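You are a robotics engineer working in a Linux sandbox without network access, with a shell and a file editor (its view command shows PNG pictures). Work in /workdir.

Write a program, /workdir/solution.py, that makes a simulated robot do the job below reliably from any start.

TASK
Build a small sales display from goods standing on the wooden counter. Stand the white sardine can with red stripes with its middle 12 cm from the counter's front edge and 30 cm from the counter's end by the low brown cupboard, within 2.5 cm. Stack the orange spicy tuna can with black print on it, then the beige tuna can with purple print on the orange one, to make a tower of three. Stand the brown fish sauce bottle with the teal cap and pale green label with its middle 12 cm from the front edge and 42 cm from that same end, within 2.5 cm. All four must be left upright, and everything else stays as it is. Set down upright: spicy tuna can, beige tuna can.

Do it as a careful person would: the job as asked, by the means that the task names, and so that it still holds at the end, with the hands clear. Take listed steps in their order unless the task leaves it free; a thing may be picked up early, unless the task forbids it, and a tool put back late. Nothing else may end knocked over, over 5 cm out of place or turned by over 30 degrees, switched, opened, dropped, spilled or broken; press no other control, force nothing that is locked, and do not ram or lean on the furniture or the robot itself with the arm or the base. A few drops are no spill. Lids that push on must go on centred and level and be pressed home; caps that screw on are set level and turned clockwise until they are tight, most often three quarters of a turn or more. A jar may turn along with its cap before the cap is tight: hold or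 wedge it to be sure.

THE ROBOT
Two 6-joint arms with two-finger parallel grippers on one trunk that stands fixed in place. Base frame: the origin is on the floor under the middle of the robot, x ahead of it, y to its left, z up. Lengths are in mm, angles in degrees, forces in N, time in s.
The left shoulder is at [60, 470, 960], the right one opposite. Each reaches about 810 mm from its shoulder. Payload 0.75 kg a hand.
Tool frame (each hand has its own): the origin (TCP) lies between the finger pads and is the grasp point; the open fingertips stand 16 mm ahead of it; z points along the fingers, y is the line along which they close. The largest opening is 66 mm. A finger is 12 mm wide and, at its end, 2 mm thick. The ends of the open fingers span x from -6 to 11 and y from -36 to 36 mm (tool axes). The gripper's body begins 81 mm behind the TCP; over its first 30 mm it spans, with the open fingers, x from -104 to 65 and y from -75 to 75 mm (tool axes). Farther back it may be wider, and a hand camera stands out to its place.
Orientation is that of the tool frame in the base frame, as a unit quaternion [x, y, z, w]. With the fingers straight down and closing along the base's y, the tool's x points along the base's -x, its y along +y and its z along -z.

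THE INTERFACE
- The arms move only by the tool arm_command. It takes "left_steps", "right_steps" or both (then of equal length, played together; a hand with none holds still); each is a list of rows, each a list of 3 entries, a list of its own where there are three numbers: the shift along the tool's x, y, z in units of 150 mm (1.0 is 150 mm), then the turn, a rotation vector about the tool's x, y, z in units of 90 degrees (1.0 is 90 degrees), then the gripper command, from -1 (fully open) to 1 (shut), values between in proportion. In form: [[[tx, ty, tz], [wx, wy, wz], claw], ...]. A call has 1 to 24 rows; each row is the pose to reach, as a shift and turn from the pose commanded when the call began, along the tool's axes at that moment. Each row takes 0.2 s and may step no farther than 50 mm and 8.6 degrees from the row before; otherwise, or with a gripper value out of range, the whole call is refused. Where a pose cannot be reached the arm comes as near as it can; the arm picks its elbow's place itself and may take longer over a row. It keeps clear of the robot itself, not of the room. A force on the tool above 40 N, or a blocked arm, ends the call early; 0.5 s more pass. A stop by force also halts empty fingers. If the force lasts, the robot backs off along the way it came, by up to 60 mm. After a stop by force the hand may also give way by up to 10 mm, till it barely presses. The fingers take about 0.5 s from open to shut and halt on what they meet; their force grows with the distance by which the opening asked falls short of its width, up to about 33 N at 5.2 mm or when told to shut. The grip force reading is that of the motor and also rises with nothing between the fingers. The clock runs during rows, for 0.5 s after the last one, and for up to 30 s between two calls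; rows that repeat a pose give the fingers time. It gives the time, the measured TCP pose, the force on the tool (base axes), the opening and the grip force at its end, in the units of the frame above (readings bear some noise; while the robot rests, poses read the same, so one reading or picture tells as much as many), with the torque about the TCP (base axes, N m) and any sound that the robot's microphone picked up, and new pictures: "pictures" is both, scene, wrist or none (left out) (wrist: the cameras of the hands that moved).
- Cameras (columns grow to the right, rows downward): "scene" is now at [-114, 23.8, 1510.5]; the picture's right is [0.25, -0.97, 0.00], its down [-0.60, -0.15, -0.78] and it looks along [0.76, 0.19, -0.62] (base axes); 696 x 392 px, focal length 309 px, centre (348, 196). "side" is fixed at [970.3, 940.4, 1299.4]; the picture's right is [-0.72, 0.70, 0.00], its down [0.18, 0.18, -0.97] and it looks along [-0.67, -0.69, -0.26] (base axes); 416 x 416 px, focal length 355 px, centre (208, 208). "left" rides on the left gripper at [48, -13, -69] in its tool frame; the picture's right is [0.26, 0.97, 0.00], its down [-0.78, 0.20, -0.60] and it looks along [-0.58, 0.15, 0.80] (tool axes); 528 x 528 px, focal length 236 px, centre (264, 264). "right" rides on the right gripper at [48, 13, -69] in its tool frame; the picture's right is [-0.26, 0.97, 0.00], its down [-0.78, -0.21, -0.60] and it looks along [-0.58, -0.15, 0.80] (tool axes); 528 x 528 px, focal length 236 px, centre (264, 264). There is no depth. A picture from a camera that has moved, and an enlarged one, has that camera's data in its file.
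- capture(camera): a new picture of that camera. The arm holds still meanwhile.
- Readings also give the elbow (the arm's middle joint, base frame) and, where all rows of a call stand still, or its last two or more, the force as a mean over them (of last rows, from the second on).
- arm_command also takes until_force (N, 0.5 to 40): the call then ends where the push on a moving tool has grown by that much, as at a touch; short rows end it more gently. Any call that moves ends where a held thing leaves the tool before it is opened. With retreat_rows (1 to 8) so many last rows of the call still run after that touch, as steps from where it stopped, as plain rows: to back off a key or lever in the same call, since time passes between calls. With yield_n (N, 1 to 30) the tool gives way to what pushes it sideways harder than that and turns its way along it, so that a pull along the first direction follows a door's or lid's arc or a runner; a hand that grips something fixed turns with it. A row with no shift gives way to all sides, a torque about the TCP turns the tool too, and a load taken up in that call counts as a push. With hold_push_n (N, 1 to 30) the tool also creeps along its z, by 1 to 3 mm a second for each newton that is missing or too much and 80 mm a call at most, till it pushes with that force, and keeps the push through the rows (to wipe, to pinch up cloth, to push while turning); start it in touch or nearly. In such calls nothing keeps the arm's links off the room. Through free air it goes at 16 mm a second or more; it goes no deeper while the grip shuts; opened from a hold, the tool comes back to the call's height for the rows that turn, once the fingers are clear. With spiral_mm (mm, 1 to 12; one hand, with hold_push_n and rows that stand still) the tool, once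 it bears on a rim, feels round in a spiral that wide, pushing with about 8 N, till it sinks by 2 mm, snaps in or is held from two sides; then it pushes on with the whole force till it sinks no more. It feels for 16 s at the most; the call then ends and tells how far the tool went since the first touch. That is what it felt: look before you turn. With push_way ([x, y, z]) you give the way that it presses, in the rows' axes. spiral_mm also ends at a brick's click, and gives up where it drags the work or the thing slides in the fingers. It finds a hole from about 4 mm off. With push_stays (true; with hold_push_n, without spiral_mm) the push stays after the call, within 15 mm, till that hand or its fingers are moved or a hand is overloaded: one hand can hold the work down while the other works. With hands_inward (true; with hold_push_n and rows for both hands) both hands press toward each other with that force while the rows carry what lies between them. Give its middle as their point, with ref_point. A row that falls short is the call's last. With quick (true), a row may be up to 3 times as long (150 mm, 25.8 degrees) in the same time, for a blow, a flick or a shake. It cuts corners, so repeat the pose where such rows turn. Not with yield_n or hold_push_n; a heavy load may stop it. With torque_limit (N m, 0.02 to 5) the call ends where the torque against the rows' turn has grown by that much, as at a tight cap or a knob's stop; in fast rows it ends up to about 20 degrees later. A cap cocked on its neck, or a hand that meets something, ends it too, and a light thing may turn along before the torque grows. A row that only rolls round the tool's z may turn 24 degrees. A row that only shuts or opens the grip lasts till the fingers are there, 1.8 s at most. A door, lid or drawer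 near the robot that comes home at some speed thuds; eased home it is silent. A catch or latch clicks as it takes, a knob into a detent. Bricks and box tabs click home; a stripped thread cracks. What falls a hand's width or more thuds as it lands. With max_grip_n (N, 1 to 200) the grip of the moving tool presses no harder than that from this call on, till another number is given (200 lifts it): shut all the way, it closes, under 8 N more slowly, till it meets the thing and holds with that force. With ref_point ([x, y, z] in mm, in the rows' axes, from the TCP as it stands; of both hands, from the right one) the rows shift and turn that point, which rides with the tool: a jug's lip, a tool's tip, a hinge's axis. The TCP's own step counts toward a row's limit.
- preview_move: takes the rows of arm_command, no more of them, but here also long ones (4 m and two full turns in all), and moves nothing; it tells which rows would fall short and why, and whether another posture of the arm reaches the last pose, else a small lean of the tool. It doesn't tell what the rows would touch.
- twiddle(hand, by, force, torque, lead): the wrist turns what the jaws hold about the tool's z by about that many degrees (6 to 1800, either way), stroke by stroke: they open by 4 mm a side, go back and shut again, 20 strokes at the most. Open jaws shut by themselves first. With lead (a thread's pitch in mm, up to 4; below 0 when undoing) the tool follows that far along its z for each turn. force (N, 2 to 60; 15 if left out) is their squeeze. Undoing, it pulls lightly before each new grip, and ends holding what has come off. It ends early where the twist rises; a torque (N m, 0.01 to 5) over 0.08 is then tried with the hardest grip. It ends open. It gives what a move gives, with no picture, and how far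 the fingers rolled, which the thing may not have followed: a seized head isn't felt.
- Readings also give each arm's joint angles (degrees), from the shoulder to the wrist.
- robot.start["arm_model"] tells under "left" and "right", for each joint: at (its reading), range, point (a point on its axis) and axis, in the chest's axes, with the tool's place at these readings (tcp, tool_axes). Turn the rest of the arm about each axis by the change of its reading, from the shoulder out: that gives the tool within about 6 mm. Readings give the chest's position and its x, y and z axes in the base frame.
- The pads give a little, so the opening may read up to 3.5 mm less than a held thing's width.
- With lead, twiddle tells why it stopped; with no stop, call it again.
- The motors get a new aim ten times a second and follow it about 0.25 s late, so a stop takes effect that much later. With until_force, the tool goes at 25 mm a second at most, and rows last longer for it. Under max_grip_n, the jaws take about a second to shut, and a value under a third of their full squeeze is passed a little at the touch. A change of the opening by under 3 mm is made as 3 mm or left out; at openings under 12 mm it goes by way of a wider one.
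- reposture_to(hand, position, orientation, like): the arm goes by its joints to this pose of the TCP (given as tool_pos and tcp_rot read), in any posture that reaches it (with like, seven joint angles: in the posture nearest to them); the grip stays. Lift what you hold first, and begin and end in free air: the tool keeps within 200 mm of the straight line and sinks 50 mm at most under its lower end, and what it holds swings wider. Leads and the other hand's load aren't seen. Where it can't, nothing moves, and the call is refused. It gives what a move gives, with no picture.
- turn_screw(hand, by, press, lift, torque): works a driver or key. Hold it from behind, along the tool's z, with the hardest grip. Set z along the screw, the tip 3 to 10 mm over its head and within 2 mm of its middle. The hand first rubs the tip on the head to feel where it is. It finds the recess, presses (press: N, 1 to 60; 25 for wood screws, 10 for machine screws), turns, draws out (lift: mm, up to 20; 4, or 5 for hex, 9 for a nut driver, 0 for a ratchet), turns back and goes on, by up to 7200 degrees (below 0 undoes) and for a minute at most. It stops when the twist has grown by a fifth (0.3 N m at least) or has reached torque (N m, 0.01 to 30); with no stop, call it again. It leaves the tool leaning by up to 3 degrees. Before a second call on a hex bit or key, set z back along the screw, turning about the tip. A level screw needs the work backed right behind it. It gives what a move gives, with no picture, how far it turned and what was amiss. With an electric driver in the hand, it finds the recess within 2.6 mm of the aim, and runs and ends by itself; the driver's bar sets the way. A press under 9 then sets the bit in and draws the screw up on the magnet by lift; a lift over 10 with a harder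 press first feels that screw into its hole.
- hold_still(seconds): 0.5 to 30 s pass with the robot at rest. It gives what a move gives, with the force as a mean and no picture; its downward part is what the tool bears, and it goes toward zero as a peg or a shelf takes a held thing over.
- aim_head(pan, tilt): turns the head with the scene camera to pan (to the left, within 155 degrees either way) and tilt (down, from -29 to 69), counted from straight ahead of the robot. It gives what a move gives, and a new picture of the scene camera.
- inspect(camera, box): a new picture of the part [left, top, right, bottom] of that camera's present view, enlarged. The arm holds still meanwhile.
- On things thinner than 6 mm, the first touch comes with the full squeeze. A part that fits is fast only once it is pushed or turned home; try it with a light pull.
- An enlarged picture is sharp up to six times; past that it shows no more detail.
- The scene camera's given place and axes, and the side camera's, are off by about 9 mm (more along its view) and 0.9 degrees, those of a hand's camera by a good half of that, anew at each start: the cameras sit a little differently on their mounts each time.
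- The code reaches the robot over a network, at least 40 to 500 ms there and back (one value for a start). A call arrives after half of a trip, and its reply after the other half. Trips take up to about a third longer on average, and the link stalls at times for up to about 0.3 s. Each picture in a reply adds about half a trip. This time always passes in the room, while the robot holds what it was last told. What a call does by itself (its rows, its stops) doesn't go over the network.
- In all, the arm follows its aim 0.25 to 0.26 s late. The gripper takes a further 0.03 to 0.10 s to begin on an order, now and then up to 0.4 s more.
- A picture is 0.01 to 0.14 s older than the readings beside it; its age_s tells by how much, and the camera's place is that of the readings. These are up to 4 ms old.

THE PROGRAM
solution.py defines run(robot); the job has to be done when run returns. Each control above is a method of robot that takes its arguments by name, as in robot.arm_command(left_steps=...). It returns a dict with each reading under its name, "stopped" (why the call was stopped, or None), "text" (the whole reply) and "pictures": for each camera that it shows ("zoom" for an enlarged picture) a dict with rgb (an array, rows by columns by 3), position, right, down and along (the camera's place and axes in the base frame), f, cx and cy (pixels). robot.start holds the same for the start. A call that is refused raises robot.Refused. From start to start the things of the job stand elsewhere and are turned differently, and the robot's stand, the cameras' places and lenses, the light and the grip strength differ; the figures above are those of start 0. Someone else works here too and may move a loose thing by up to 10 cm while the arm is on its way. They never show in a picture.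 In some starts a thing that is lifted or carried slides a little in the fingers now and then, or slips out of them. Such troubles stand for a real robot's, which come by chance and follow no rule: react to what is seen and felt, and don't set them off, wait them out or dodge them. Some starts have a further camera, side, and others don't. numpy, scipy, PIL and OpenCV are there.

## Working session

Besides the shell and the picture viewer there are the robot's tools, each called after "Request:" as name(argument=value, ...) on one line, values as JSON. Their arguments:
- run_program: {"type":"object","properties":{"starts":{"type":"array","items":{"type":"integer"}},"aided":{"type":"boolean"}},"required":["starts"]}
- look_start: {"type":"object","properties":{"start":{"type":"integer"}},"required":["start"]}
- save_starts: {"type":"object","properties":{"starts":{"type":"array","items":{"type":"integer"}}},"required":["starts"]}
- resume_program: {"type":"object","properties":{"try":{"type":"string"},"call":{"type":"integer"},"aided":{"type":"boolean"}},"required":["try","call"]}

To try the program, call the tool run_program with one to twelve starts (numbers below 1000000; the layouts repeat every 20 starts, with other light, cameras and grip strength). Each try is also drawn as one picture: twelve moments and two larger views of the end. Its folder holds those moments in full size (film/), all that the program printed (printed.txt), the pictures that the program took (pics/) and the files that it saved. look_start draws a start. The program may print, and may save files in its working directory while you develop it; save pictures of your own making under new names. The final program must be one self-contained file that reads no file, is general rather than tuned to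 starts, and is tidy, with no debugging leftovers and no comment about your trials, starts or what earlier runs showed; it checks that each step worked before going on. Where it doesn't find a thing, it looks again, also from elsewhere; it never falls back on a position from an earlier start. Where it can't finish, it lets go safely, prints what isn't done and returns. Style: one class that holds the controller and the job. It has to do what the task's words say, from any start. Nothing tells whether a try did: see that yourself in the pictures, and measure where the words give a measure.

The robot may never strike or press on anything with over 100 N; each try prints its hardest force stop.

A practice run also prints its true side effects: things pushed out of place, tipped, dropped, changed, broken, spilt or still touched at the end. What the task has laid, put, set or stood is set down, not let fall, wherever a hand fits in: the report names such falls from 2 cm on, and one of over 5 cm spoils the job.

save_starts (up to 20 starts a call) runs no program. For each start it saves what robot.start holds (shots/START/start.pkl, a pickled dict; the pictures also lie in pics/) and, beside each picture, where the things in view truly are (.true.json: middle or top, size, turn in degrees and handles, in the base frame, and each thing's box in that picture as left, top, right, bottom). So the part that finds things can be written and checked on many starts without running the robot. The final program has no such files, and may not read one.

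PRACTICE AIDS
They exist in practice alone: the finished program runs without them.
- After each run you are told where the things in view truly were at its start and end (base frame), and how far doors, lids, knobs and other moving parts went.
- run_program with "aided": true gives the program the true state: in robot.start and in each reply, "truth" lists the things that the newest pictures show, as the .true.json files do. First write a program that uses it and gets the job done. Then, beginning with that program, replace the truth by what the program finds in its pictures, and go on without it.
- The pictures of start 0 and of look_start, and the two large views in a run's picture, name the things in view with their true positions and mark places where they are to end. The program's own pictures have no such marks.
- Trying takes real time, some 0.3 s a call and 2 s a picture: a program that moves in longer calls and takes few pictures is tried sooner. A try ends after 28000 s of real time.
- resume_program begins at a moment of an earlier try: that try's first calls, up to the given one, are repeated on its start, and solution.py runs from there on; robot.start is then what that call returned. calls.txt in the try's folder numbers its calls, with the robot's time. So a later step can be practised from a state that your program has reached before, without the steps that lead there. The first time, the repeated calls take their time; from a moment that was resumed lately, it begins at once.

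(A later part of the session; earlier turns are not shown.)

View /workdir/pics/m2.png

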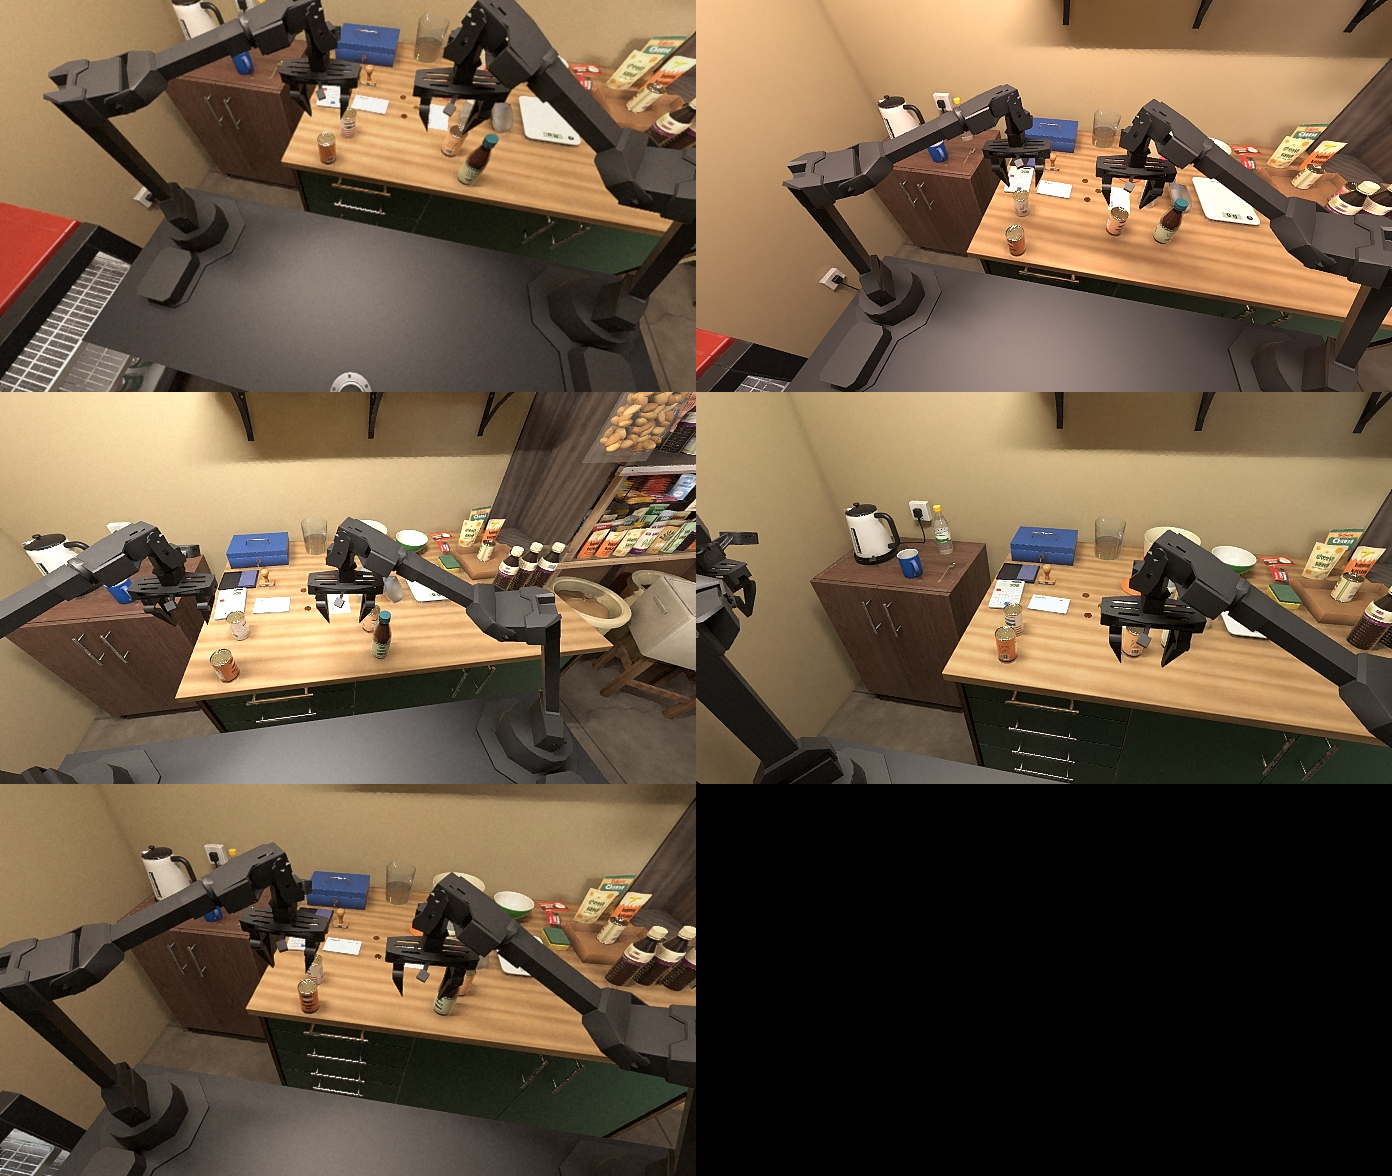

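```bash
mkdir -p /workdir/dev; cd /workdir; cat > dev/base.py <<'E'
import numpy as np, pickle, math
from scipy.spatial.transform import Rotation as Rot, Slerp
SH={'left':np.array([60.,470,960]),'right':np.array([60.,-470,960])}
def hand_rot(az,pitch):
    a,p=math.radians(az),math.radians(pitch)
    z=np.array([math.cos(a)*math.cos(p),math.sin(a)*math.cos(p),-math.sin(p)])
    y=np.array([-math.sin(a),math.cos(a),0])
    return np.column_stack([np.cross(y,z),y,z])
class Dev:
    def __init__(s,robot):
        s.r=robot; s.last=robot.start; s.log=[('start',{},robot.start)]; s.claw={'left':-1,'right':-1}
        s.truth={}; s.upd(robot.start)
    def upd(s,o):
        for t in o.get('truth',[]) or []:
            if isinstance(t,dict) and 'name' in t: s.truth[t['name']]=t
    def call(s,name,tag='',**k):
        o=getattr(s.r,name)(**k); s.log.append((name+':'+tag,k,o)); s.upd(o)
        if 'left_tool_pos' in o: s.last=o
        return o
    def pose(s,h):
        return np.array(s.last[h+'_tool_pos']),Rot.from_quat(s.last[h+'_tcp_rot']).as_matrix()
    def rows(s,h,p,R,step=35,ang=7,n=None,hold=0):
        p0,R0=s.pose(h); d=R0.T@(np.array(p)-p0); w=Rot.from_matrix(R0.T@R).as_rotvec(degrees=True)
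        n=n or max(1,int(math.ceil(max(np.linalg.norm(d)/step,np.linalg.norm(w)/ang))))
        return [[list(d*min(1,(i+1)/n)/150),list(w*min(1,(i+1)/n)/90),s.claw[h]] for i in range(n+hold)]
    def go(s,h,p,R,tag='',step=35,hold=0,**k):
        o=s.call('arm_command',tag,**{h+'_steps':s.rows(h,p,R,step,hold=hold)},**k)
        q,Q=s.pose(h)
        print(tag,h,'t',o['t'],'err',np.round(q-p,1),np.round(Rot.from_matrix(Q@R.T).as_rotvec(degrees=True),1),'F',o[h+'_contact_force'],'gap',o[h+'_finger_gap'],o['stopped'],o[h+'_joint angles'])
        return o
    def grip(s,h,c,**k):
        s.claw[h]=c
        o=s.call('arm_command','grip',**{h+'_steps':[[[0,0,0],[0,0,0],c]]},**k); print('grip',o[h+'_finger_gap'],o[h+'_finger_force'],o[h+'_tool_pos'],o[h+'_contact_force']); return o
    def save(s):
        pickle.dump(s.log,open('log.pkl','wb'))
def project(c,P):
    d=np.asarray(P,float)-c['position']; z=d@c['along']
    return np.stack([c['cx']+c['f']*(d@c['right'])/z,c['cy']+c['f']*(d@c['down'])/z],-1)
def azim(h,p): return math.degrees(math.atan2(p[1]-SH[h][1],p[0]-SH[h][0]))
E
cat dev/base.py > solution.py; cat >> solution.py <<'E'
def run(robot):
    import os,time
    print(os.getcwd(), os.listdir('.'), os.path.exists('/workdir/dev/base.py'))
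    d=Dev(robot)
    try:
        print(robot.start['truth'])
        o=d.call('preview_move',right_steps=[[[0,0,0],[0,0,0],-1],[[0,1,0],[0,0,0],-1],[[-6,1,0],[0,0,0],-1]]); print(o)
        for h,sg in(('left',1),('right',-1)):
            d.go(h,[300,sg*500,1130],hand_rot(-sg*5,55),'park')
            d.go(h,[300,sg*500,1130],hand_rot(-sg*5,55),'park2')
        o=d.call('aim_head',pan=0,tilt=45); print(o['text'])
        c=o['pictures']['scene']
        T=d.truth
        for n in['sardine can','spicy tuna can','tuna can','fish sauce bottle']:
            u,v=project(c,T[n]['centre'])
            o=d.call('inspect',n,camera='scene',box=[u-45,v-45,u+45,v+45]); z=o['pictures']['zoom']
            print({k:(v.shape if k=='rgb' else v) for k,v in z.items()})
        print(o['text'], o.keys())
        o=d.call('inspect',n,camera='scene',box=[200,100,500,260]); z=o['pictures']['zoom']
        print({k:(v.shape if k=='rgb' else v) for k,v in z.items()})
        for h,n,p in(('right','tuna can',35),('left','spicy tuna can',35)):
            P=np.array(T[n]['centre'],float); P[2]=845+55
            R=hand_rot(azim(h,P),p)
            f=R[:,2].copy(); f[2]=0; f/=np.linalg.norm(f)
            d.go(h,P-f*130+[0,0,200],R,'over')
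            d.go(h,P-f*130+[0,0,60],R,'pre')
            o=d.go(h,P-f*130+[0,0,60],R,'pre',pictures='both')
            d.go(h,P-f*70+[0,0,20],R,'pre')
            o=d.go(h,P-f*70+[0,0,20],R,'pre',pictures='wrist')
            o=d.call('inspect',n,camera=h,box=[132,100,396,364]); z=o['pictures']['zoom']
            print({k:(v.shape if k=='rgb' else v) for k,v in z.items()})
            print(o['truth'])
    finally: d.save()
E
```

```text
(no output)
```

Request:
run_program(starts=[0], aided=true)

```text
start 0: the program ran to its end; ended at 22 s after 23 calls; force stops 0; side effects: none; picture: runs/002_start0/film.png
truly, at the start (base frame, mm): sardine can middle [588.0, 199.0, 888.0], turned -134.0 degrees; counter front top [505.0, -319.0, 845.0], turned -90.0 degrees; spicy tuna can middle [460.0, 222.0, 889.0], turned -88.0 degrees; tuna can middle [578.0, -66.0, 889.0], turned -64.0 degrees; fish sauce bottle middle [532.0, -252.0, 930.0], turned -107.0 degrees; fish sauce cap middle [532.0, -252.0, 1011.0], turned -107.0 degrees
truly, at the end (base frame, mm): sardine can middle [588.0, 199.0, 888.0], turned -134.0 degrees; spicy tuna can middle [460.0, 222.0, 889.0], turned -88.0 degrees; tuna can middle [578.0, -66.0, 889.0], turned -64.0 degrees; fish sauce bottle middle [532.0, -252.0, 930.0], turned -107.0 degrees; fish sauce cap middle [532.0, -252.0, 1011.0], turned -107.0 degrees; coin middle [675.0, -10.0, 846.0], turned -90.0 degrees; credit slip middle [700.0, -128.0, 846.0], its own corners [[635.0, -164.0, 845.0], [762.0, -168.0, 845.0], [765.0, -92.0, 845.0], [638.0, -88.0, 845.0]], 100% lying open; empty refill bottle middle [700.0, -225.0, 942.0], turned -90.0 degrees; coin middle [730.0, -50.0, 846.0], turned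 -40.0 degrees; refill bottle cap middle [700.0, -225.0, 1033.0], turned -90.0 degrees; top counter drawer middle [639.0, 88.0, 731.0], slid to 0.0 (shut 0.0, open 475.0); credit slip pad middle [705.0, 120.0, 849.0], turned -93.0 degrees; calculator middle [730.0, 270.0, 855.0], turned -86.0 degrees; funnel middle [860.0, -180.0, 907.0], turned -70.0 degrees; rice scoop middle [770.0, -340.0, 866.0], turned 2.0 degrees; second counter drawer middle [639.0, 88.0, 599.0], slid to 0.0 (shut 0.0, open 475.0)
truly, parts that move: top counter drawer slides from 0 (shut) to 475 (open) mm: 0 at the start, 0 to 0 on the way, 0 at the end; second counter drawer slides from 0 (shut) to 475 (open) mm: 0 at the start, 0 to 0 on the way, 0 at the end
 86.0], 'yaw': -134.0, 'tilt': 0, 'foot_top_z': [845.0, 931.0]}, {'name': 'spicy tuna can', 'centre': [460.0, 222.0, 889.0], 'size': [54.0, 54.0, 88.0], 'yaw': -88.0, 'tilt': 0, 'foot_top_z': [845.0, 933.0]}, {'name': 'tuna can', 'centre': [578.0, -66.0, 889.0], 'size': [54.0, 54.0, 88.0], 'yaw': -64.0, 'tilt': 0, 'foot_top_z': [845.0, 933.0]}, {'name': 'fish sauce bottle', 'centre': [532.0, -252.0, 930.0], 'size': [54.0, 54.0, 170.0], 'yaw': -107.0, 'tilt': 0, 'foot_top_z': [845.0, 1015.0]}, {'name': 'fish sauce cap', 'centre': [532.0, -252.0, 1011.0], 'size': [32.0, 32.0, 15.0], 'yaw': -107.0, 'tilt': 0, 'foot_top_z': [1003.0, 1018.0]}, {'name': 'coin', 'centre': [675.0, -10.0, 846.0], 'size': [24.0, 24.0, 2.0], 'yaw': -90.0, 'tilt': 0, 'foot_top_z': [845.0, 847.0]}, {'name': 'credit slip', 'centre': [700.0, -128.0, 846.0], 'corners': [[765.0, -92.0, 845.0], [638.0, -88.0, 845.0], [635.0, -164.0, 845.0], [762.0, -168.0, 845.0]], 'top_z': 846.0, 'own_corners': [[635.0, -164.0, 845.0], [762.0, -168.0, 845.0], [765.0, -92.0, 845.0], [638.0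, -88.0, 845.0]], 'lies_open': 1.0}, {'name': 'empty refill bottle', 'centre': [700.0, -225.0, 942.0], 'size': [60.0, 60.0, 194.0], 'yaw': -90.0, 'tilt': 0, 'foot_top_z': [845.0, 1039.0]}, {'name': 'coin', 'centre': [730.0, -50.0, 846.0], 'size': [24.0, 24.0, 2.0], 'yaw': -40.0, 'tilt': 0, 'foot_top_z': [845.0, 847.0]}, {'name': 'refill bottle cap', 'centre': [700.0, -225.0, 1033.0], 'size': [33.0, 33.0, 18.0], 'yaw': -90.0, 'tilt': 0, 'foot_top_z': [1024.0, 1042.0]}, {'name': 'top counter drawer', 'centre': [639.0, 88.0, 731.0], 'handles': [[392.0, 88.0, 746.0]], 'moves': 'slides', 'axis': [-1.0, 0.0, 0.0], 'now': 0.0, 'shut_open': [0.0, 475.0]}, {'name': 'credit slip pad', 'centre': [705.0, 120.0, 849.0], 'size': [127.0, 76.0, 9.0], 'yaw': -93.0, 'tilt': 0, 'foot_top_z': [845.0, 854.0]}, {'name': 'calculator', 'centre': [730.0, 270.0, 855.0], 'size': [100.0, 145.0, 20.0], 'yaw': -86.0, 'tilt': 0, 'foot_top_z': [845.0, 865.0]}, {'name': 'funnel', 'centre': [860.0, -180.0, 907.0], 'size': [135.0, 115.0, 125.0], 'yaw': -70.0, 'tilt': 0, 'foot_top_z': [845.0, 970.0]}, {'name': 'rice scoop', 'centre': [770.0, -340.0, 866.0], 'size': [219.0, 75.0, 41.0], 'yaw': 2.0, 'tilt': 0, 'foot_top_z': [845.0, 886.0], 'handles': [[835.0, -337.0, 870.0]]}, {'name': 'second counter drawer', 'centre': [639.0, 88.0, 599.0], 'handles': [[392.0, 88.0, 614.0]], 'moves': 'slides', 'axis': [-1.0, 0.0, 0.0], 'now': 0.0, 'shut_open': [0.0, 475.0]}]
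```

```bash
cd /workdir/runs/002_start0; ls . pics; cut -c1-420 printed.txt | sed -n '1p;3,70p'
```

```text
.:
calls.txt
film
film.png
log.pkl
pics
printed.txt
solution.py

pics:
000_left.json
000_left.png
000_right.json
000_right.png
000_scene.json
000_scene.png
000_side.json
000_side.png
007_scene.json
007_scene.png
008_zoom.json
008_zoom.png
009_zoom.json
009_zoom.png
010_zoom.json
010_zoom.png
011_zoom.json
011_zoom.png
012_zoom.json
012_zoom.png
015_right.json
015_right.png
015_scene.json
015_scene.png
017_right.json
017_right.png
018_zoom.json
018_zoom.png
022_left.json
022_left.png
022_scene.json
022_scene.png
024_left.json
024_left.png
025_zoom.json
025_zoom.png
/workdir/runs/002_start0 ['.link', 'solution.py', 'printed.txt', 'pics'] True
{'stopped': None, 'text': 'right hand would fall short: row 2, 3 (row 2: joint 5 at its end (1 is at the shoulder); short by 110.0 mm and 0.0 degrees; no clear posture reaches the last pose from here)', 'right hand would fall short': 'row 2, 3 (row 2: joint 5 at its end (1 is at the shoulder); short by 110.0 mm and 0.0 degrees; no clear posture reaches the last pose from here)', 'truth': [{'name': 'sardine can', 'cen
park left t 1.9 err [ 0.6  2.  -0.3] [-0.   0.9 -0.1] F [8.1, 3.7, 9.5] gap 65.9 None [-18.1, -41.8, 0.0, 117.9, 13.4, 72.5, -23.6]
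park2 left t 2.7 err [ 1.  -1.  -0.7] [ 0.5 -0.3 -0.1] F [8.2, 5.5, 10.5] gap 65.9 None [-16.9, -42.8, 0.0, 118.9, 12.9, 70.9, -23.0]
park right t 5.9 err [-1.2 -2.8 -2.2] [1.  0.4 0.5] F [7.0, -2.9, 9.5] gap 65.9 None [-20.3, -42.2, 0.0, 118.7, 15.8, 72.6, -26.0]
park2 right t 6.7 err [ 0.7 -1.2 -1.8] [ 0.5  0.2 -0.4] F [4.9, -3.7, 3.3] gap 65.9 None [-18.2, -42.3, 0.0, 118.8, 13.9, 71.6, -23.3]
t: 7.9
left_tool_pos: [300.1, 498.4, 1128.6]
left_tcp_rot: [0.046, 0.952, -0.01, 0.303]
left_contact_force: [6.8, 3.5, 7.1]
left_moment: [-0.13, 0.23, -0.08]
left_finger_gap: 65.9
left_finger_force: 0.0
left_joint angles: [-16.7, -42.9, 0.0, 119.1, 12.9, 70.8, -22.9]
left_elbow: [-94.2, 423.9, 1219.9]
right_tool_pos: [300.7, -501.0, 1128.2]
right_tcp_rot: [-0.038, 0.953, 0.016, 0.299]
right_contact_force: [3.6, -4.2, 3.9]
right_moment: [0.14, 0.36, 0.08]
right_finger_gap: 65.9
right_finger_force: 0.0
right_joint angles: [-18.0, -42.3, 0.0, 118.8, 13.8, 71.5, -23.3]
right_elbow: [-90.0, -421.1, 1221.9]
chest position: [0.1, 0.0, 959.9]
chest axes: [[1.0, 0.0, 0.0], [0.0, 1.0, 0.0], [0.0, 0.0, 1.0]]
head pan, tilt: [0.0, 45.1]
{'position': array([-116.7,   -0. , 1499.9]), 'right': array([-3.e-04, -1.e+00,  0.e+00]), 'down': array([-7.078e-01,  2.000e-04, -7.064e-01]), 'along': array([ 7.064e-01, -2.000e-04, -7.078e-01]), 'f': 1344.4, 'cx': 635.5, 'cy': 291.8, 'age_s': 0.024, 'rgb': (392, 696, 3)}
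{'position': array([-116.7,   -0. , 1499.9]), 'right': array([-3.e-04, -1.e+00,  0.e+00]), 'down': array([-7.078e-01,  2.000e-04, -7.064e-01]), 'along': array([ 7.064e-01, -2.000e-04, -7.078e-01]), 'f': 1344.4, 'cx': 703.4, 'cy': 158.5, 'age_s': 0.034, 'rgb': (392, 696, 3)}
{'position': array([-116.7,   -0. , 1499.9]), 'right': array([-3.e-04, -1.e+00,  0.e+00]), 'down': array([-7.078e-01,  2.000e-04, -7.064e-01]), 'along': array([ 7.064e-01, -2.000e-04, -7.078e-01]), 'f': 1344.4, 'cx': 252.2, 'cy': 283.5, 'age_s': 0.021, 'rgb': (392, 696, 3)}
{'position': array([-116.7,   -0. , 1499.9]), 'right': array([-3.e-04, -1.e+00,  0.e+00]), 'down': array([-7.078e-01,  2.000e-04, -7.064e-01]), 'along': array([ 7.064e-01, -2.000e-04, -7.078e-01]), 'f': 1344.4, 'cx': -44.9, 'cy': 284.4, 'age_s': 0.031, 'rgb': (392, 696, 3)}
4.36 times; it has an f, cx and cy of its own dict_keys(['stopped', 'text', '4.36 times; it has an f, cx and cy of its own', 'truth', 'pictures'])
{'position': array([-116.7,   -0. , 1499.9]), 'right': array([-3.e-04, -1.e+00,  0.e+00]), 'down': array([-7.078e-01,  2.000e-04, -7.064e-01]), 'along': array([ 7.064e-01, -2.000e-04, -7.078e-01]), 'f': 716.1, 'cx': 343.4, 'cy': 233.1, 'age_s': 0.041, 'rgb': (392, 696, 3)}
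over right t 11.5 err [-1.5 -2.6 -2.2] [-1.   0.1 -0.6] F [-10.4, -7.6, -4.2] gap 65.9 None [38.3, 1.1, 0.0, 97.4, -2.6, 27.3, 2.2]
pre right t 12.9 err [3.9 5.2 7.3] [ 0.  -0.8  0.4] F [1.9, 2.6, 6.4] gap 65.9 None [38.2, 11.1, 0.0, 111.7, -2.8, 1.6, 2.3]
pre right t 13.7 err [ 0.   0.2 -3. ] [ 0.  -0.2  0.1] F [2.4, 2.0, 5.1] gap 65.9 None [38.0, 11.2, 0.0, 113.6, -3.6, -0.1, 3.5]
pre right t 15.0 err [-2.6 -2.9 -2.9] [ 0.1  0.3 -0.1] F [-10.3, -8.6, 1.2] gap 65.9 None [37.9, 24.2, 0.0, 101.8, -5.0, -0.8, 5.2]
pre right t 15.8 err [0.5 0.3 0.1] [-0.1  0.2 -0.1] F [-11.8, -9.5, 1.1] gap 65.9 None [37.9, 24.6, 0.0, 100.5, -5.5, 0.1, 5.6]
{'position': array([ 449. , -150.1,  921.5]), 'right': array([-0.4784,  0.8524,  0.2113]), 'down': array([ 0.096 , -0.1883,  0.9773]), 'along': array([0.8729, 0.4879, 0.0082]), 'f': 471.4, 'cx': 264.0, 'cy': 328.0, 'age_s': 0.044, 'rgb': (528, 528, 3)}
[{'name': 'sardine can', 'centre': [588.0, 199.0, 888.0], 'size': [54.0, 54.0, 86.0], 'yaw': -134.0, 'tilt': 0, 'foot_top_z': [845.0, 931.0]}, {'name': 'counter front', 'top': [505.0, -319.0, 845.0], 'size': [1298.0, 230.0], 'yaw': -90.0}, {'name': 'spicy tuna can', 'centre': [460.0, 222.0, 889.0], 'size': [54.0, 54.0, 88.0], 'yaw': -88.0, 'tilt': 0, 'foot_top_z': [845.0, 933.0]}, {'name': 'tuna can', 'centre': [578.
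over left t 17.9 err [-0.8  2.6  6.3] [ 0.3 -0.8  0.7] F [-0.7, -0.3, 7.6] gap 65.9 None [32.3, -35.5, 0.0, 129.2, -2.6, 30.8, 2.2]
pre left t 19.5 err [ 2.  -2.9  1.1] [-0.1 -0.3 -0.4] F [0.8, -0.2, 8.8] gap 65.9 None [32.1, -21.7, 0.0, 150.1, 0.6, -3.6, -0.7]
pre left t 20.3 err [ 0.2 -1.5 -3.1] [-0.   0.3  0.1] F [6.0, -3.1, 2.1] gap 65.9 None [32.0, -21.5, 0.0, 150.5, 1.6, -3.7, -1.3]
pre left t 21.4 err [-6.6  3.7 -3.7] [ 0.5  0.8 -0.1] F [-10.0, 6.7, 2.8] gap 65.9 None [31.8, -4.0, 0.0, 143.9, 0.1, -13.8, -0.1]
pre left t 22.1 err [ 0.8 -0.6 -0.7] [ 0.1 -0.2 -0.2] F [-11.6, 7.2, 3.8] gap 65.9 None [31.8, -2.9, 0.0, 142.7, -0.3, -14.8, 0.0]
{'position': array([322.6, 292.3, 918.5]), 'right': array([ 0.3863,  0.8988, -0.2072]), 'down': array([0.0696, 0.1956, 0.9782]), 'along': array([ 0.9197, -0.3923,  0.013 ]), 'f': 471.4, 'cx': 264.0, 'cy': 328.0, 'age_s': 0.049, 'rgb': (528, 528, 3)}
[{'name': 'sardine can', 'centre': [588.0, 199.0, 888.0], 'size': [54.0, 54.0, 86.0], 'yaw': -134.0, 'tilt': 0, 'foot_top_z': [845.0, 931.0]}, {'name': 'spicy tuna can', 'centre': [460.0, 222.0, 889.0], 'size': [54.0, 54.0, 88.0], 'yaw': -88.0, 'tilt': 0, 'foot_top_z': [845.0, 933.0]}, {'name': 'tuna can', 'centre': [578.0, -66.0, 889.0], 'size': [54.0, 54.0, 88.0], 'yaw': -64.0, 'tilt': 0, 'foot_top_z': [845.0, 933.
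```

```bash
cd /workdir; cat > dev/mont.py <<'E'
import sys
from PIL import Image, ImageDraw
out,cols=sys.argv[1],int(sys.argv[2]); fs=sys.argv[3:]
sc=1.0
if fs[0].replace('.','').isdigit(): sc=float(fs[0]); fs=fs[1:]
ims=[Image.open(f).convert('RGB') for f in fs]
ims=[i.resize((int(i.width*sc),int(i.height*sc)),Image.LANCZOS) if sc!=1 else i for i in ims]
w=max(i.width for i in ims);h=max(i.height for i in ims)
W=Image.new('RGB',(w*cols,h*((len(ims)+cols-1)//cols)))
for j,(i,f) in enumerate(zip(ims,fs)):
    ImageDraw.Draw(i).text((3,3),f[-28:],fill=(0,255,255)); W.paste(i,((j%cols)*w,(j//cols)*h))
W.save(out)
E
cd runs/002_start0/pics; python3 /workdir/dev/mont.py /workdir/pics/a.png 2 007_scene.png 012_zoom.png 008_zoom.png 011_zoom.png 010_zoom.png 022_scene.png;  python3 /workdir/dev/mont.py /workdir/pics/b.png 3 015_right.png 017_right.png 018_zoom.png 022_left.png 024_left.png 025_zoom.png
```

```text
(no output)
```

View /workdir/pics/a.png

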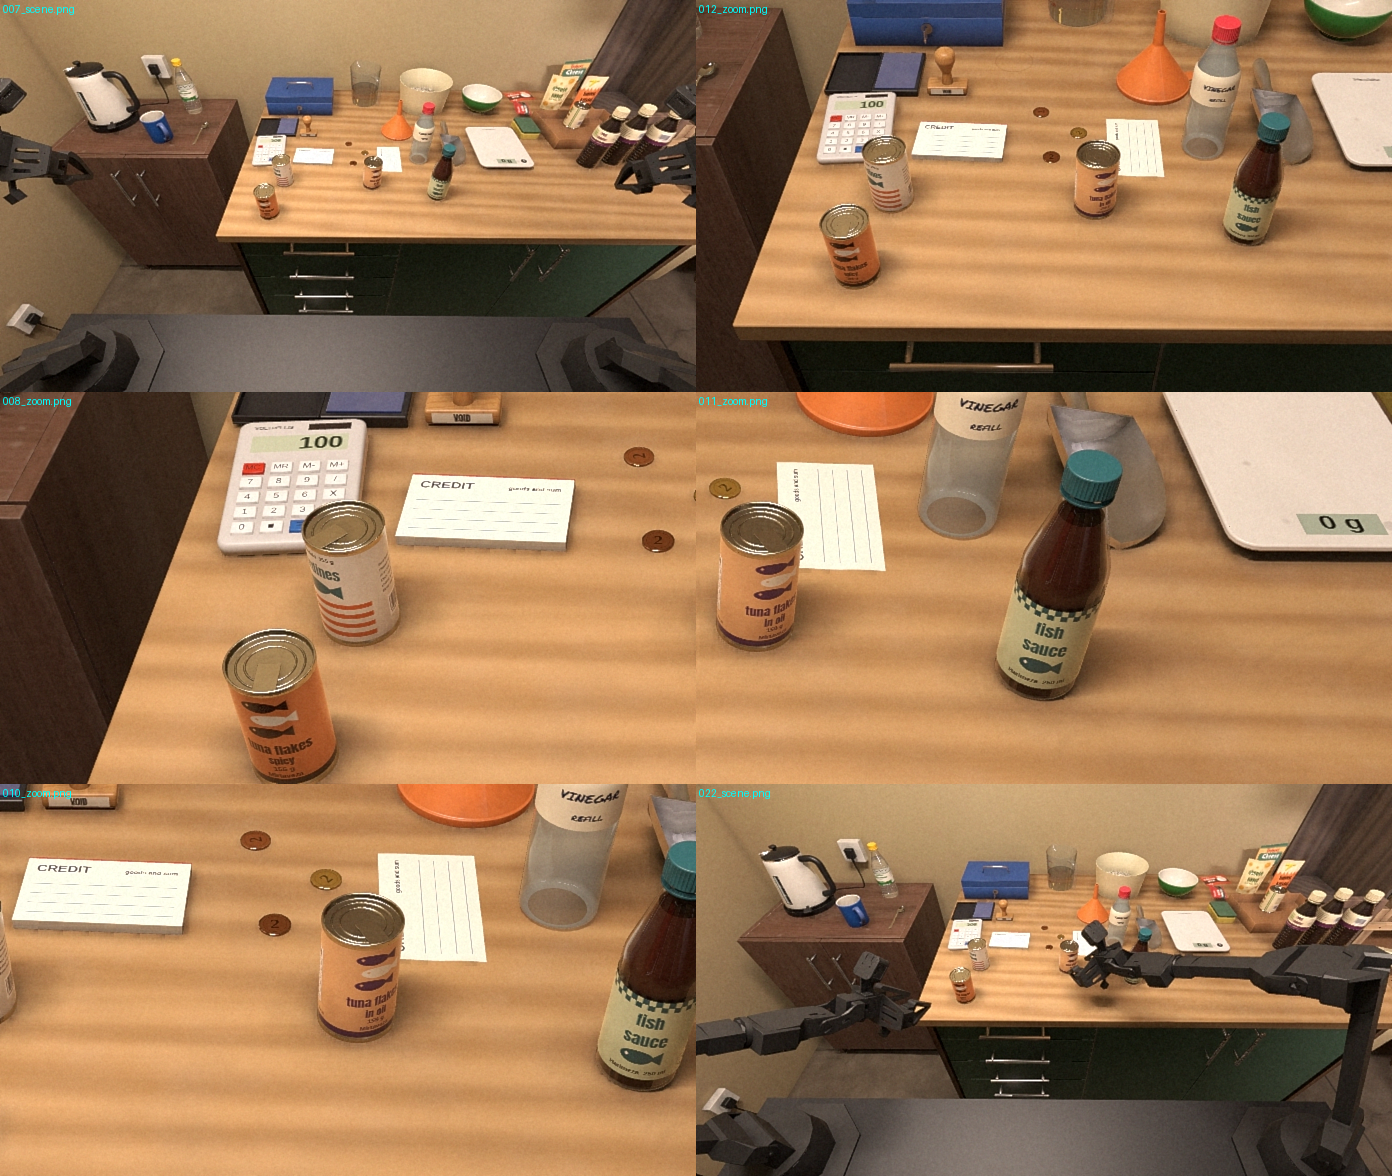

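View /workdir/pics/b.png

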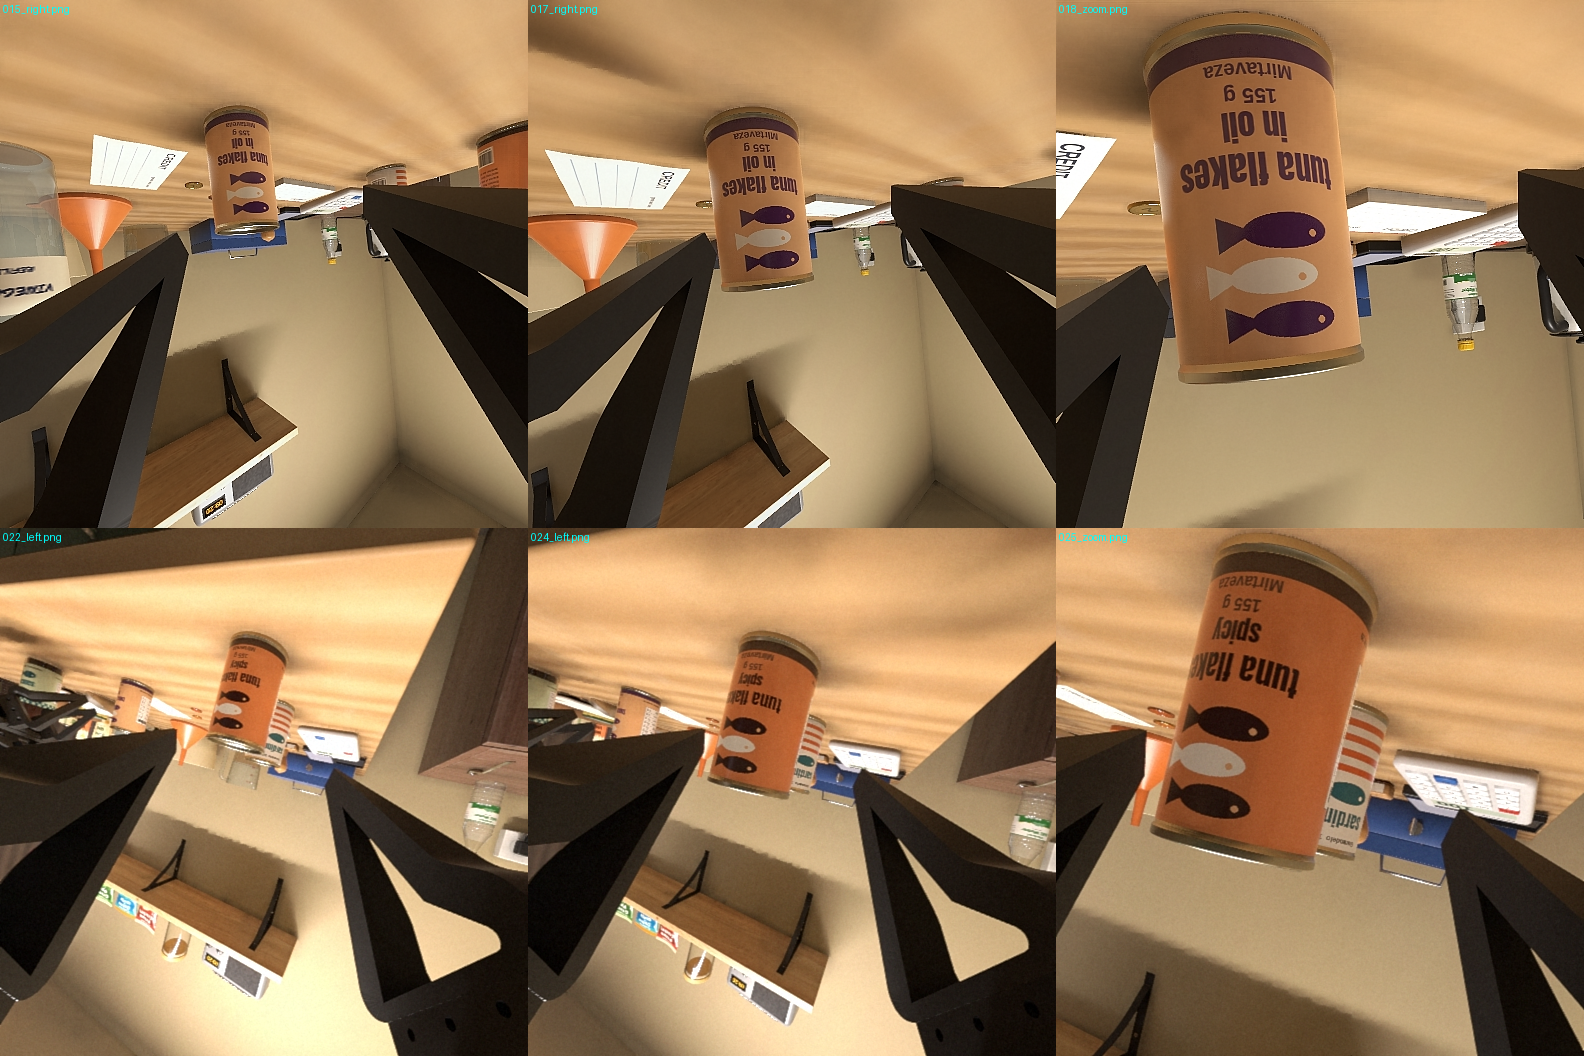

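```bash
cd /workdir; cat > dev/e1.py <<'E'
import sys; sys.path.insert(0,'dev')
from base import *
import cv2
L=pickle.load(open('runs/002_start0/log.pkl','rb'))
T={t['name']:t for t in L[0][2]['truth']}
ims=[]
for n,k,o in L:
    for cn,c in (o.get('pictures') or {}).items():
        if n.startswith('start') or cn=='scene' or k.get('camera')=='scene' and k['box'][0]!=200: continue
        if cn=='zoom' and k['camera']!='scene': continue
        im=c['rgb'].copy()
        for nm in ['sardine can','spicy tuna can','tuna can','fish sauce bottle']:
            for z in T[nm]['foot_top_z']:
                a=np.linspace(0,6.283,40); P=np.c_[T[nm]['centre'][0]+27*np.cos(a),T[nm]['centre'][1]+27*np.sin(a),np.full(40,z)]
                if ((P-c['position'])@c['along']).min()<20: continue
                cv2.polylines(im,[np.round(project(c,P)).astype(np.int32)],False,(0,255,0))
        if cn!='zoom':
            p=np.array(o[cn+'_tool_pos']);R=Rot.from_quat(o[cn+'_tcp_rot']).as_matrix()
            print(cn,R.T@(c['position']-p),R.T@c['right'],R.T@c['down'],R.T@c['along'])
            for y in(-33,33):
                for x in(-6,11):
                    cv2.circle(im,tuple(np.round(project(c,p+R@[x,y,16])).astype(int)),2,(255,0,0),-1)
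        f=f'pics/t{len(ims)}.png'; cv2.imwrite(f,im[...,::-1]); ims.append(f)
print(*ims)
E
python3 dev/e1.py; python3 dev/mont.py pics/a.png 3 0.8 pics/t[0-4].png
python3 - <<'E'
from PIL import Image
W=Image.new('RGB',(300*5,170*8))
for i in range(20):
    for j,h in enumerate(['left','right']):
        W.paste(Image.open(f'/workdir/shots/{i}/pics/000_{h}.png').crop((114,140,414,310)),((i%5)*300,(i//5+4*j)*170))
W.resize((1200,1088)).save('/workdir/pics/b.png')
E
```

```text
right [ 47.25402041  13.08746387 -69.84121881] [-0.25667183  0.9665185  -0.00254578] [-0.77504873 -0.20747375 -0.59691518] [-0.57738721 -0.15135622  0.80234674]
right [ 47.39271376  13.02503487 -69.53818483] [-0.25580249  0.96675155 -0.00177344] [-0.77560571 -0.20631215 -0.59643493] [-0.57704988 -0.15112722  0.80275668]
left [ 49.34201364 -12.63018072 -69.30320501] [ 2.56625803e-01  9.66575728e-01 -9.21923246e-04] [-0.7767144   0.2056377  -0.59541408] [-0.5753019   0.15344945  0.80349504]
left [ 49.19439705 -12.8211576  -69.19840473] [ 0.25739622  0.96632405 -0.00134947] [-0.77637647  0.20598022 -0.59560068] [-0.57529595  0.1543944   0.8032351 ]
pics/t0.png pics/t1.png pics/t2.png pics/t3.png pics/t4.png
```

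View /workdir/pics/a.png

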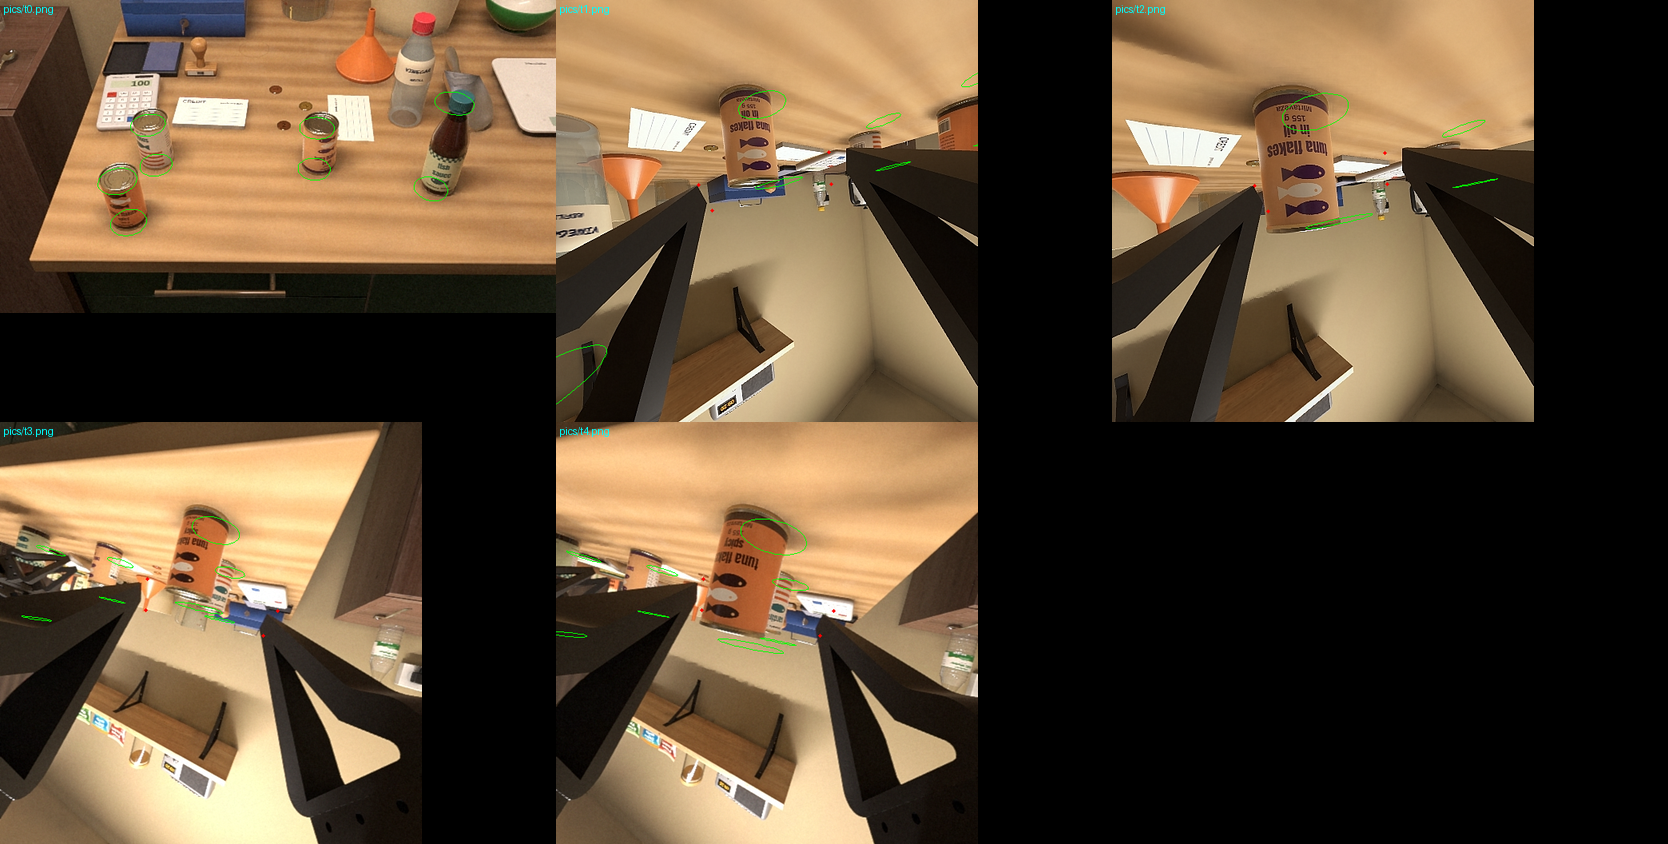

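View /workdir/pics/b.png

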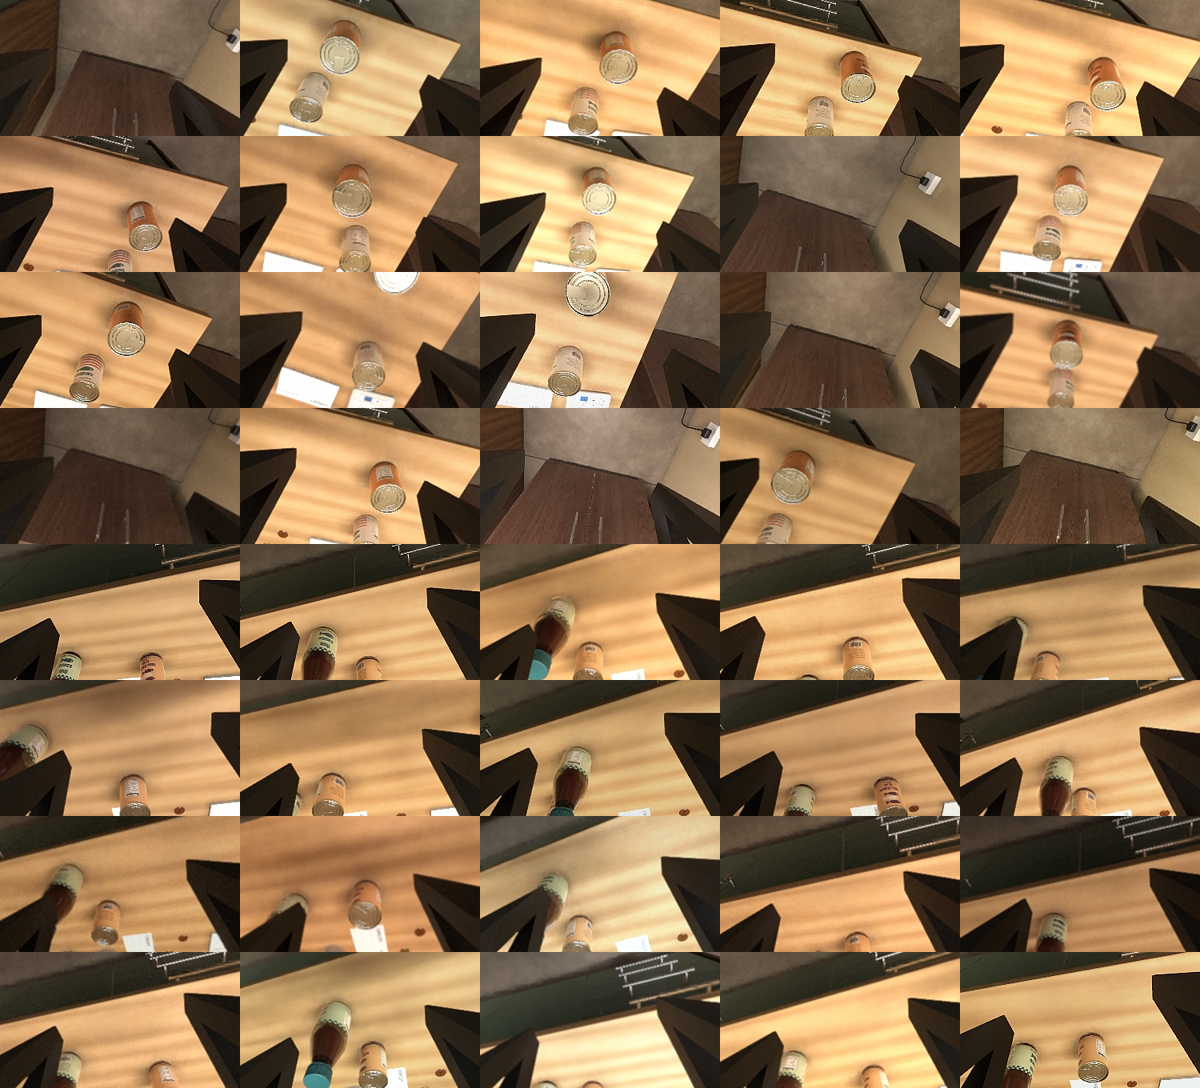

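```bash
cd /workdir; cat dev/base.py > solution.py; cat >> solution.py <<'E'
def run(robot):
    d=Dev(robot)
    try:
        d.go('left',[300,450,1160],hand_rot(-12,25),'park',pictures='wrist')
        d.go('right',[300,-450,1160],hand_rot(28,25),'park',pictures='wrist')
        d.call('inspect',camera='right',box=[140,100,404,364])
        d.grip('right',1,pictures='wrist')
        d.call('inspect',camera='right',box=[140,100,404,364])
        d.grip('right',-1)
        o=d.call('aim_head',pan=0,tilt=40)
        c=o['pictures']['scene']
        for P,az,p in(([330,30,1150],90,0),([330,30,1150],90,50),([330,-20,1150],30,40)):
            d.go('right',P,hand_rot(az,p),'show')
            q,R=d.pose('right')
            u,v=project(c,q-R[:,2]*90)
            d.call('inspect',camera='scene',box=[u-110,v-85,u+110,v+85])
            u,v=project(robot.start['pictures']['side'],q-R[:,2]*90)
            d.call('inspect',camera='side',box=[u-70,v-70,u+70,v+70])
    finally: d.save()
E
```

```text
(no output)
```

Request:
run_program(starts=[0])

```text
start 0: the program ran to its end; ended at 18 s after 16 calls; force stops 0; side effects: none; picture: runs/003_start0/film.png
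truly, at the start (base frame, mm): sardine can middle [588.0, 199.0, 888.0], turned -134.0 degrees; counter front top [505.0, -319.0, 845.0], turned -90.0 degrees; spicy tuna can middle [460.0, 222.0, 889.0], turned -88.0 degrees; tuna can middle [578.0, -66.0, 889.0], turned -64.0 degrees; fish sauce bottle middle [532.0, -252.0, 930.0], turned -107.0 degrees; fish sauce cap middle [532.0, -252.0, 1011.0], turned -107.0 degrees
truly, at the end (base frame, mm): sardine can middle [588.0, 199.0, 888.0], turned -134.0 degrees; spicy tuna can middle [460.0, 222.0, 889.0], turned -88.0 degrees; tuna can middle [578.0, -66.0, 889.0], turned -64.0 degrees; fish sauce bottle middle [532.0, -252.0, 930.0], turned -107.0 degrees; fish sauce cap middle [532.0, -252.0, 1011.0], turned -107.0 degrees; refill bottle cap middle [700.0, -225.0, 1033.0], turned -90.0 degrees
park left t 2.6 err [ 0.1  1.7 -0.8] [ 0.5  0.5 -0.1] F [6.4, 2.4, 9.1] gap 65.9 None [-16.4, -58.2, 0.0, 133.4, 34.5, 48.9, -37.9]
park right t 5.6 err [-3.2 -1.6  0.5] [ 0.   0.1 -0.1] F [-1.4, 1.0, 4.3] gap 65.9 None [-40.7, -50.7, 0.0, 131.3, 60.9, 75.1, -72.0]
grip 0.0 26.4 [297.2, -453.1, 1161.2] [-1.1, 3.1, 2.0]
grip 65.9 0.0 [297.2, -454.0, 1161.0] [1.0, 0.7, 5.7]
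show right t 12.9 err [ 1.4 -1.  -4.6] [-0.9  0.2 -0.6] F [-9.8, -9.1, -2.1] gap 65.9 None [48.0, 11.4, 0.0, 96.8, 108.4, 44.2, -115.5]
show right t 15.3 err [0.6 1.6 0.4] [0.6 0.2 0.8] F [-12.2, -17.0, -11.9] gap 65.9 None [53.7, 23.7, 0.0, 48.5, 24.1, 74.9, -36.4]
show right t 17.9 err [  0.6   6.7 -10. ] [-0.9  0.5  0.4] F [6.4, 13.5, 4.8] gap 65.9 None [69.9, 9.3, 0.0, 76.1, -34.7, 58.4, 48.0]
```

```bash
cd /workdir; cat > dev/e2.py <<'E'
import sys; sys.path.insert(0,'dev')
from base import *
import cv2, itertools
L=pickle.load(open('runs/003_start0/log.pkl','rb'))
ims=[];last=None
for n,k,o in L[1:]:
    if 'right_tool_pos' in o: last=o
    for cn,c in (o.get('pictures') or {}).items():
        if cn=='scene': continue
        im=(255*(c['rgb']/255.)**0.6).astype(np.uint8).copy()
        if k.get('camera') in('scene','side'):
            p=np.array(last['right_tool_pos']);R=Rot.from_quat(last['right_tcp_rot']).as_matrix()
            C=list(itertools.product((-104,65),(-75,75),(-81,-111)))
            for a in C:
                for b in C:
                    if sum(i!=j for i,j in zip(a,b))==1:
                        cv2.line(im,*[tuple(np.round(project(c,p+R@q)).astype(int)) for q in(a,b)],(0,255,0))
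            for z in(0,-200): cv2.circle(im,tuple(np.round(project(c,p+R@[0,0,z])).astype(int)),3,(255,0,0),-1)
        f=f'pics/t{len(ims)}.png'; cv2.imwrite(f,im[...,::-1]); ims.append(f)
print(*ims)
E
python3 dev/e2.py; python3 dev/mont.py pics/a.png 3 0.7 pics/t[0-4].png;  python3 dev/mont.py pics/b.png 2 pics/t[5-9].png pics/t10.png
```

```text
pics/t0.png pics/t1.png pics/t2.png pics/t3.png pics/t4.png pics/t5.png pics/t6.png pics/t7.png pics/t8.png pics/t9.png pics/t10.png
```

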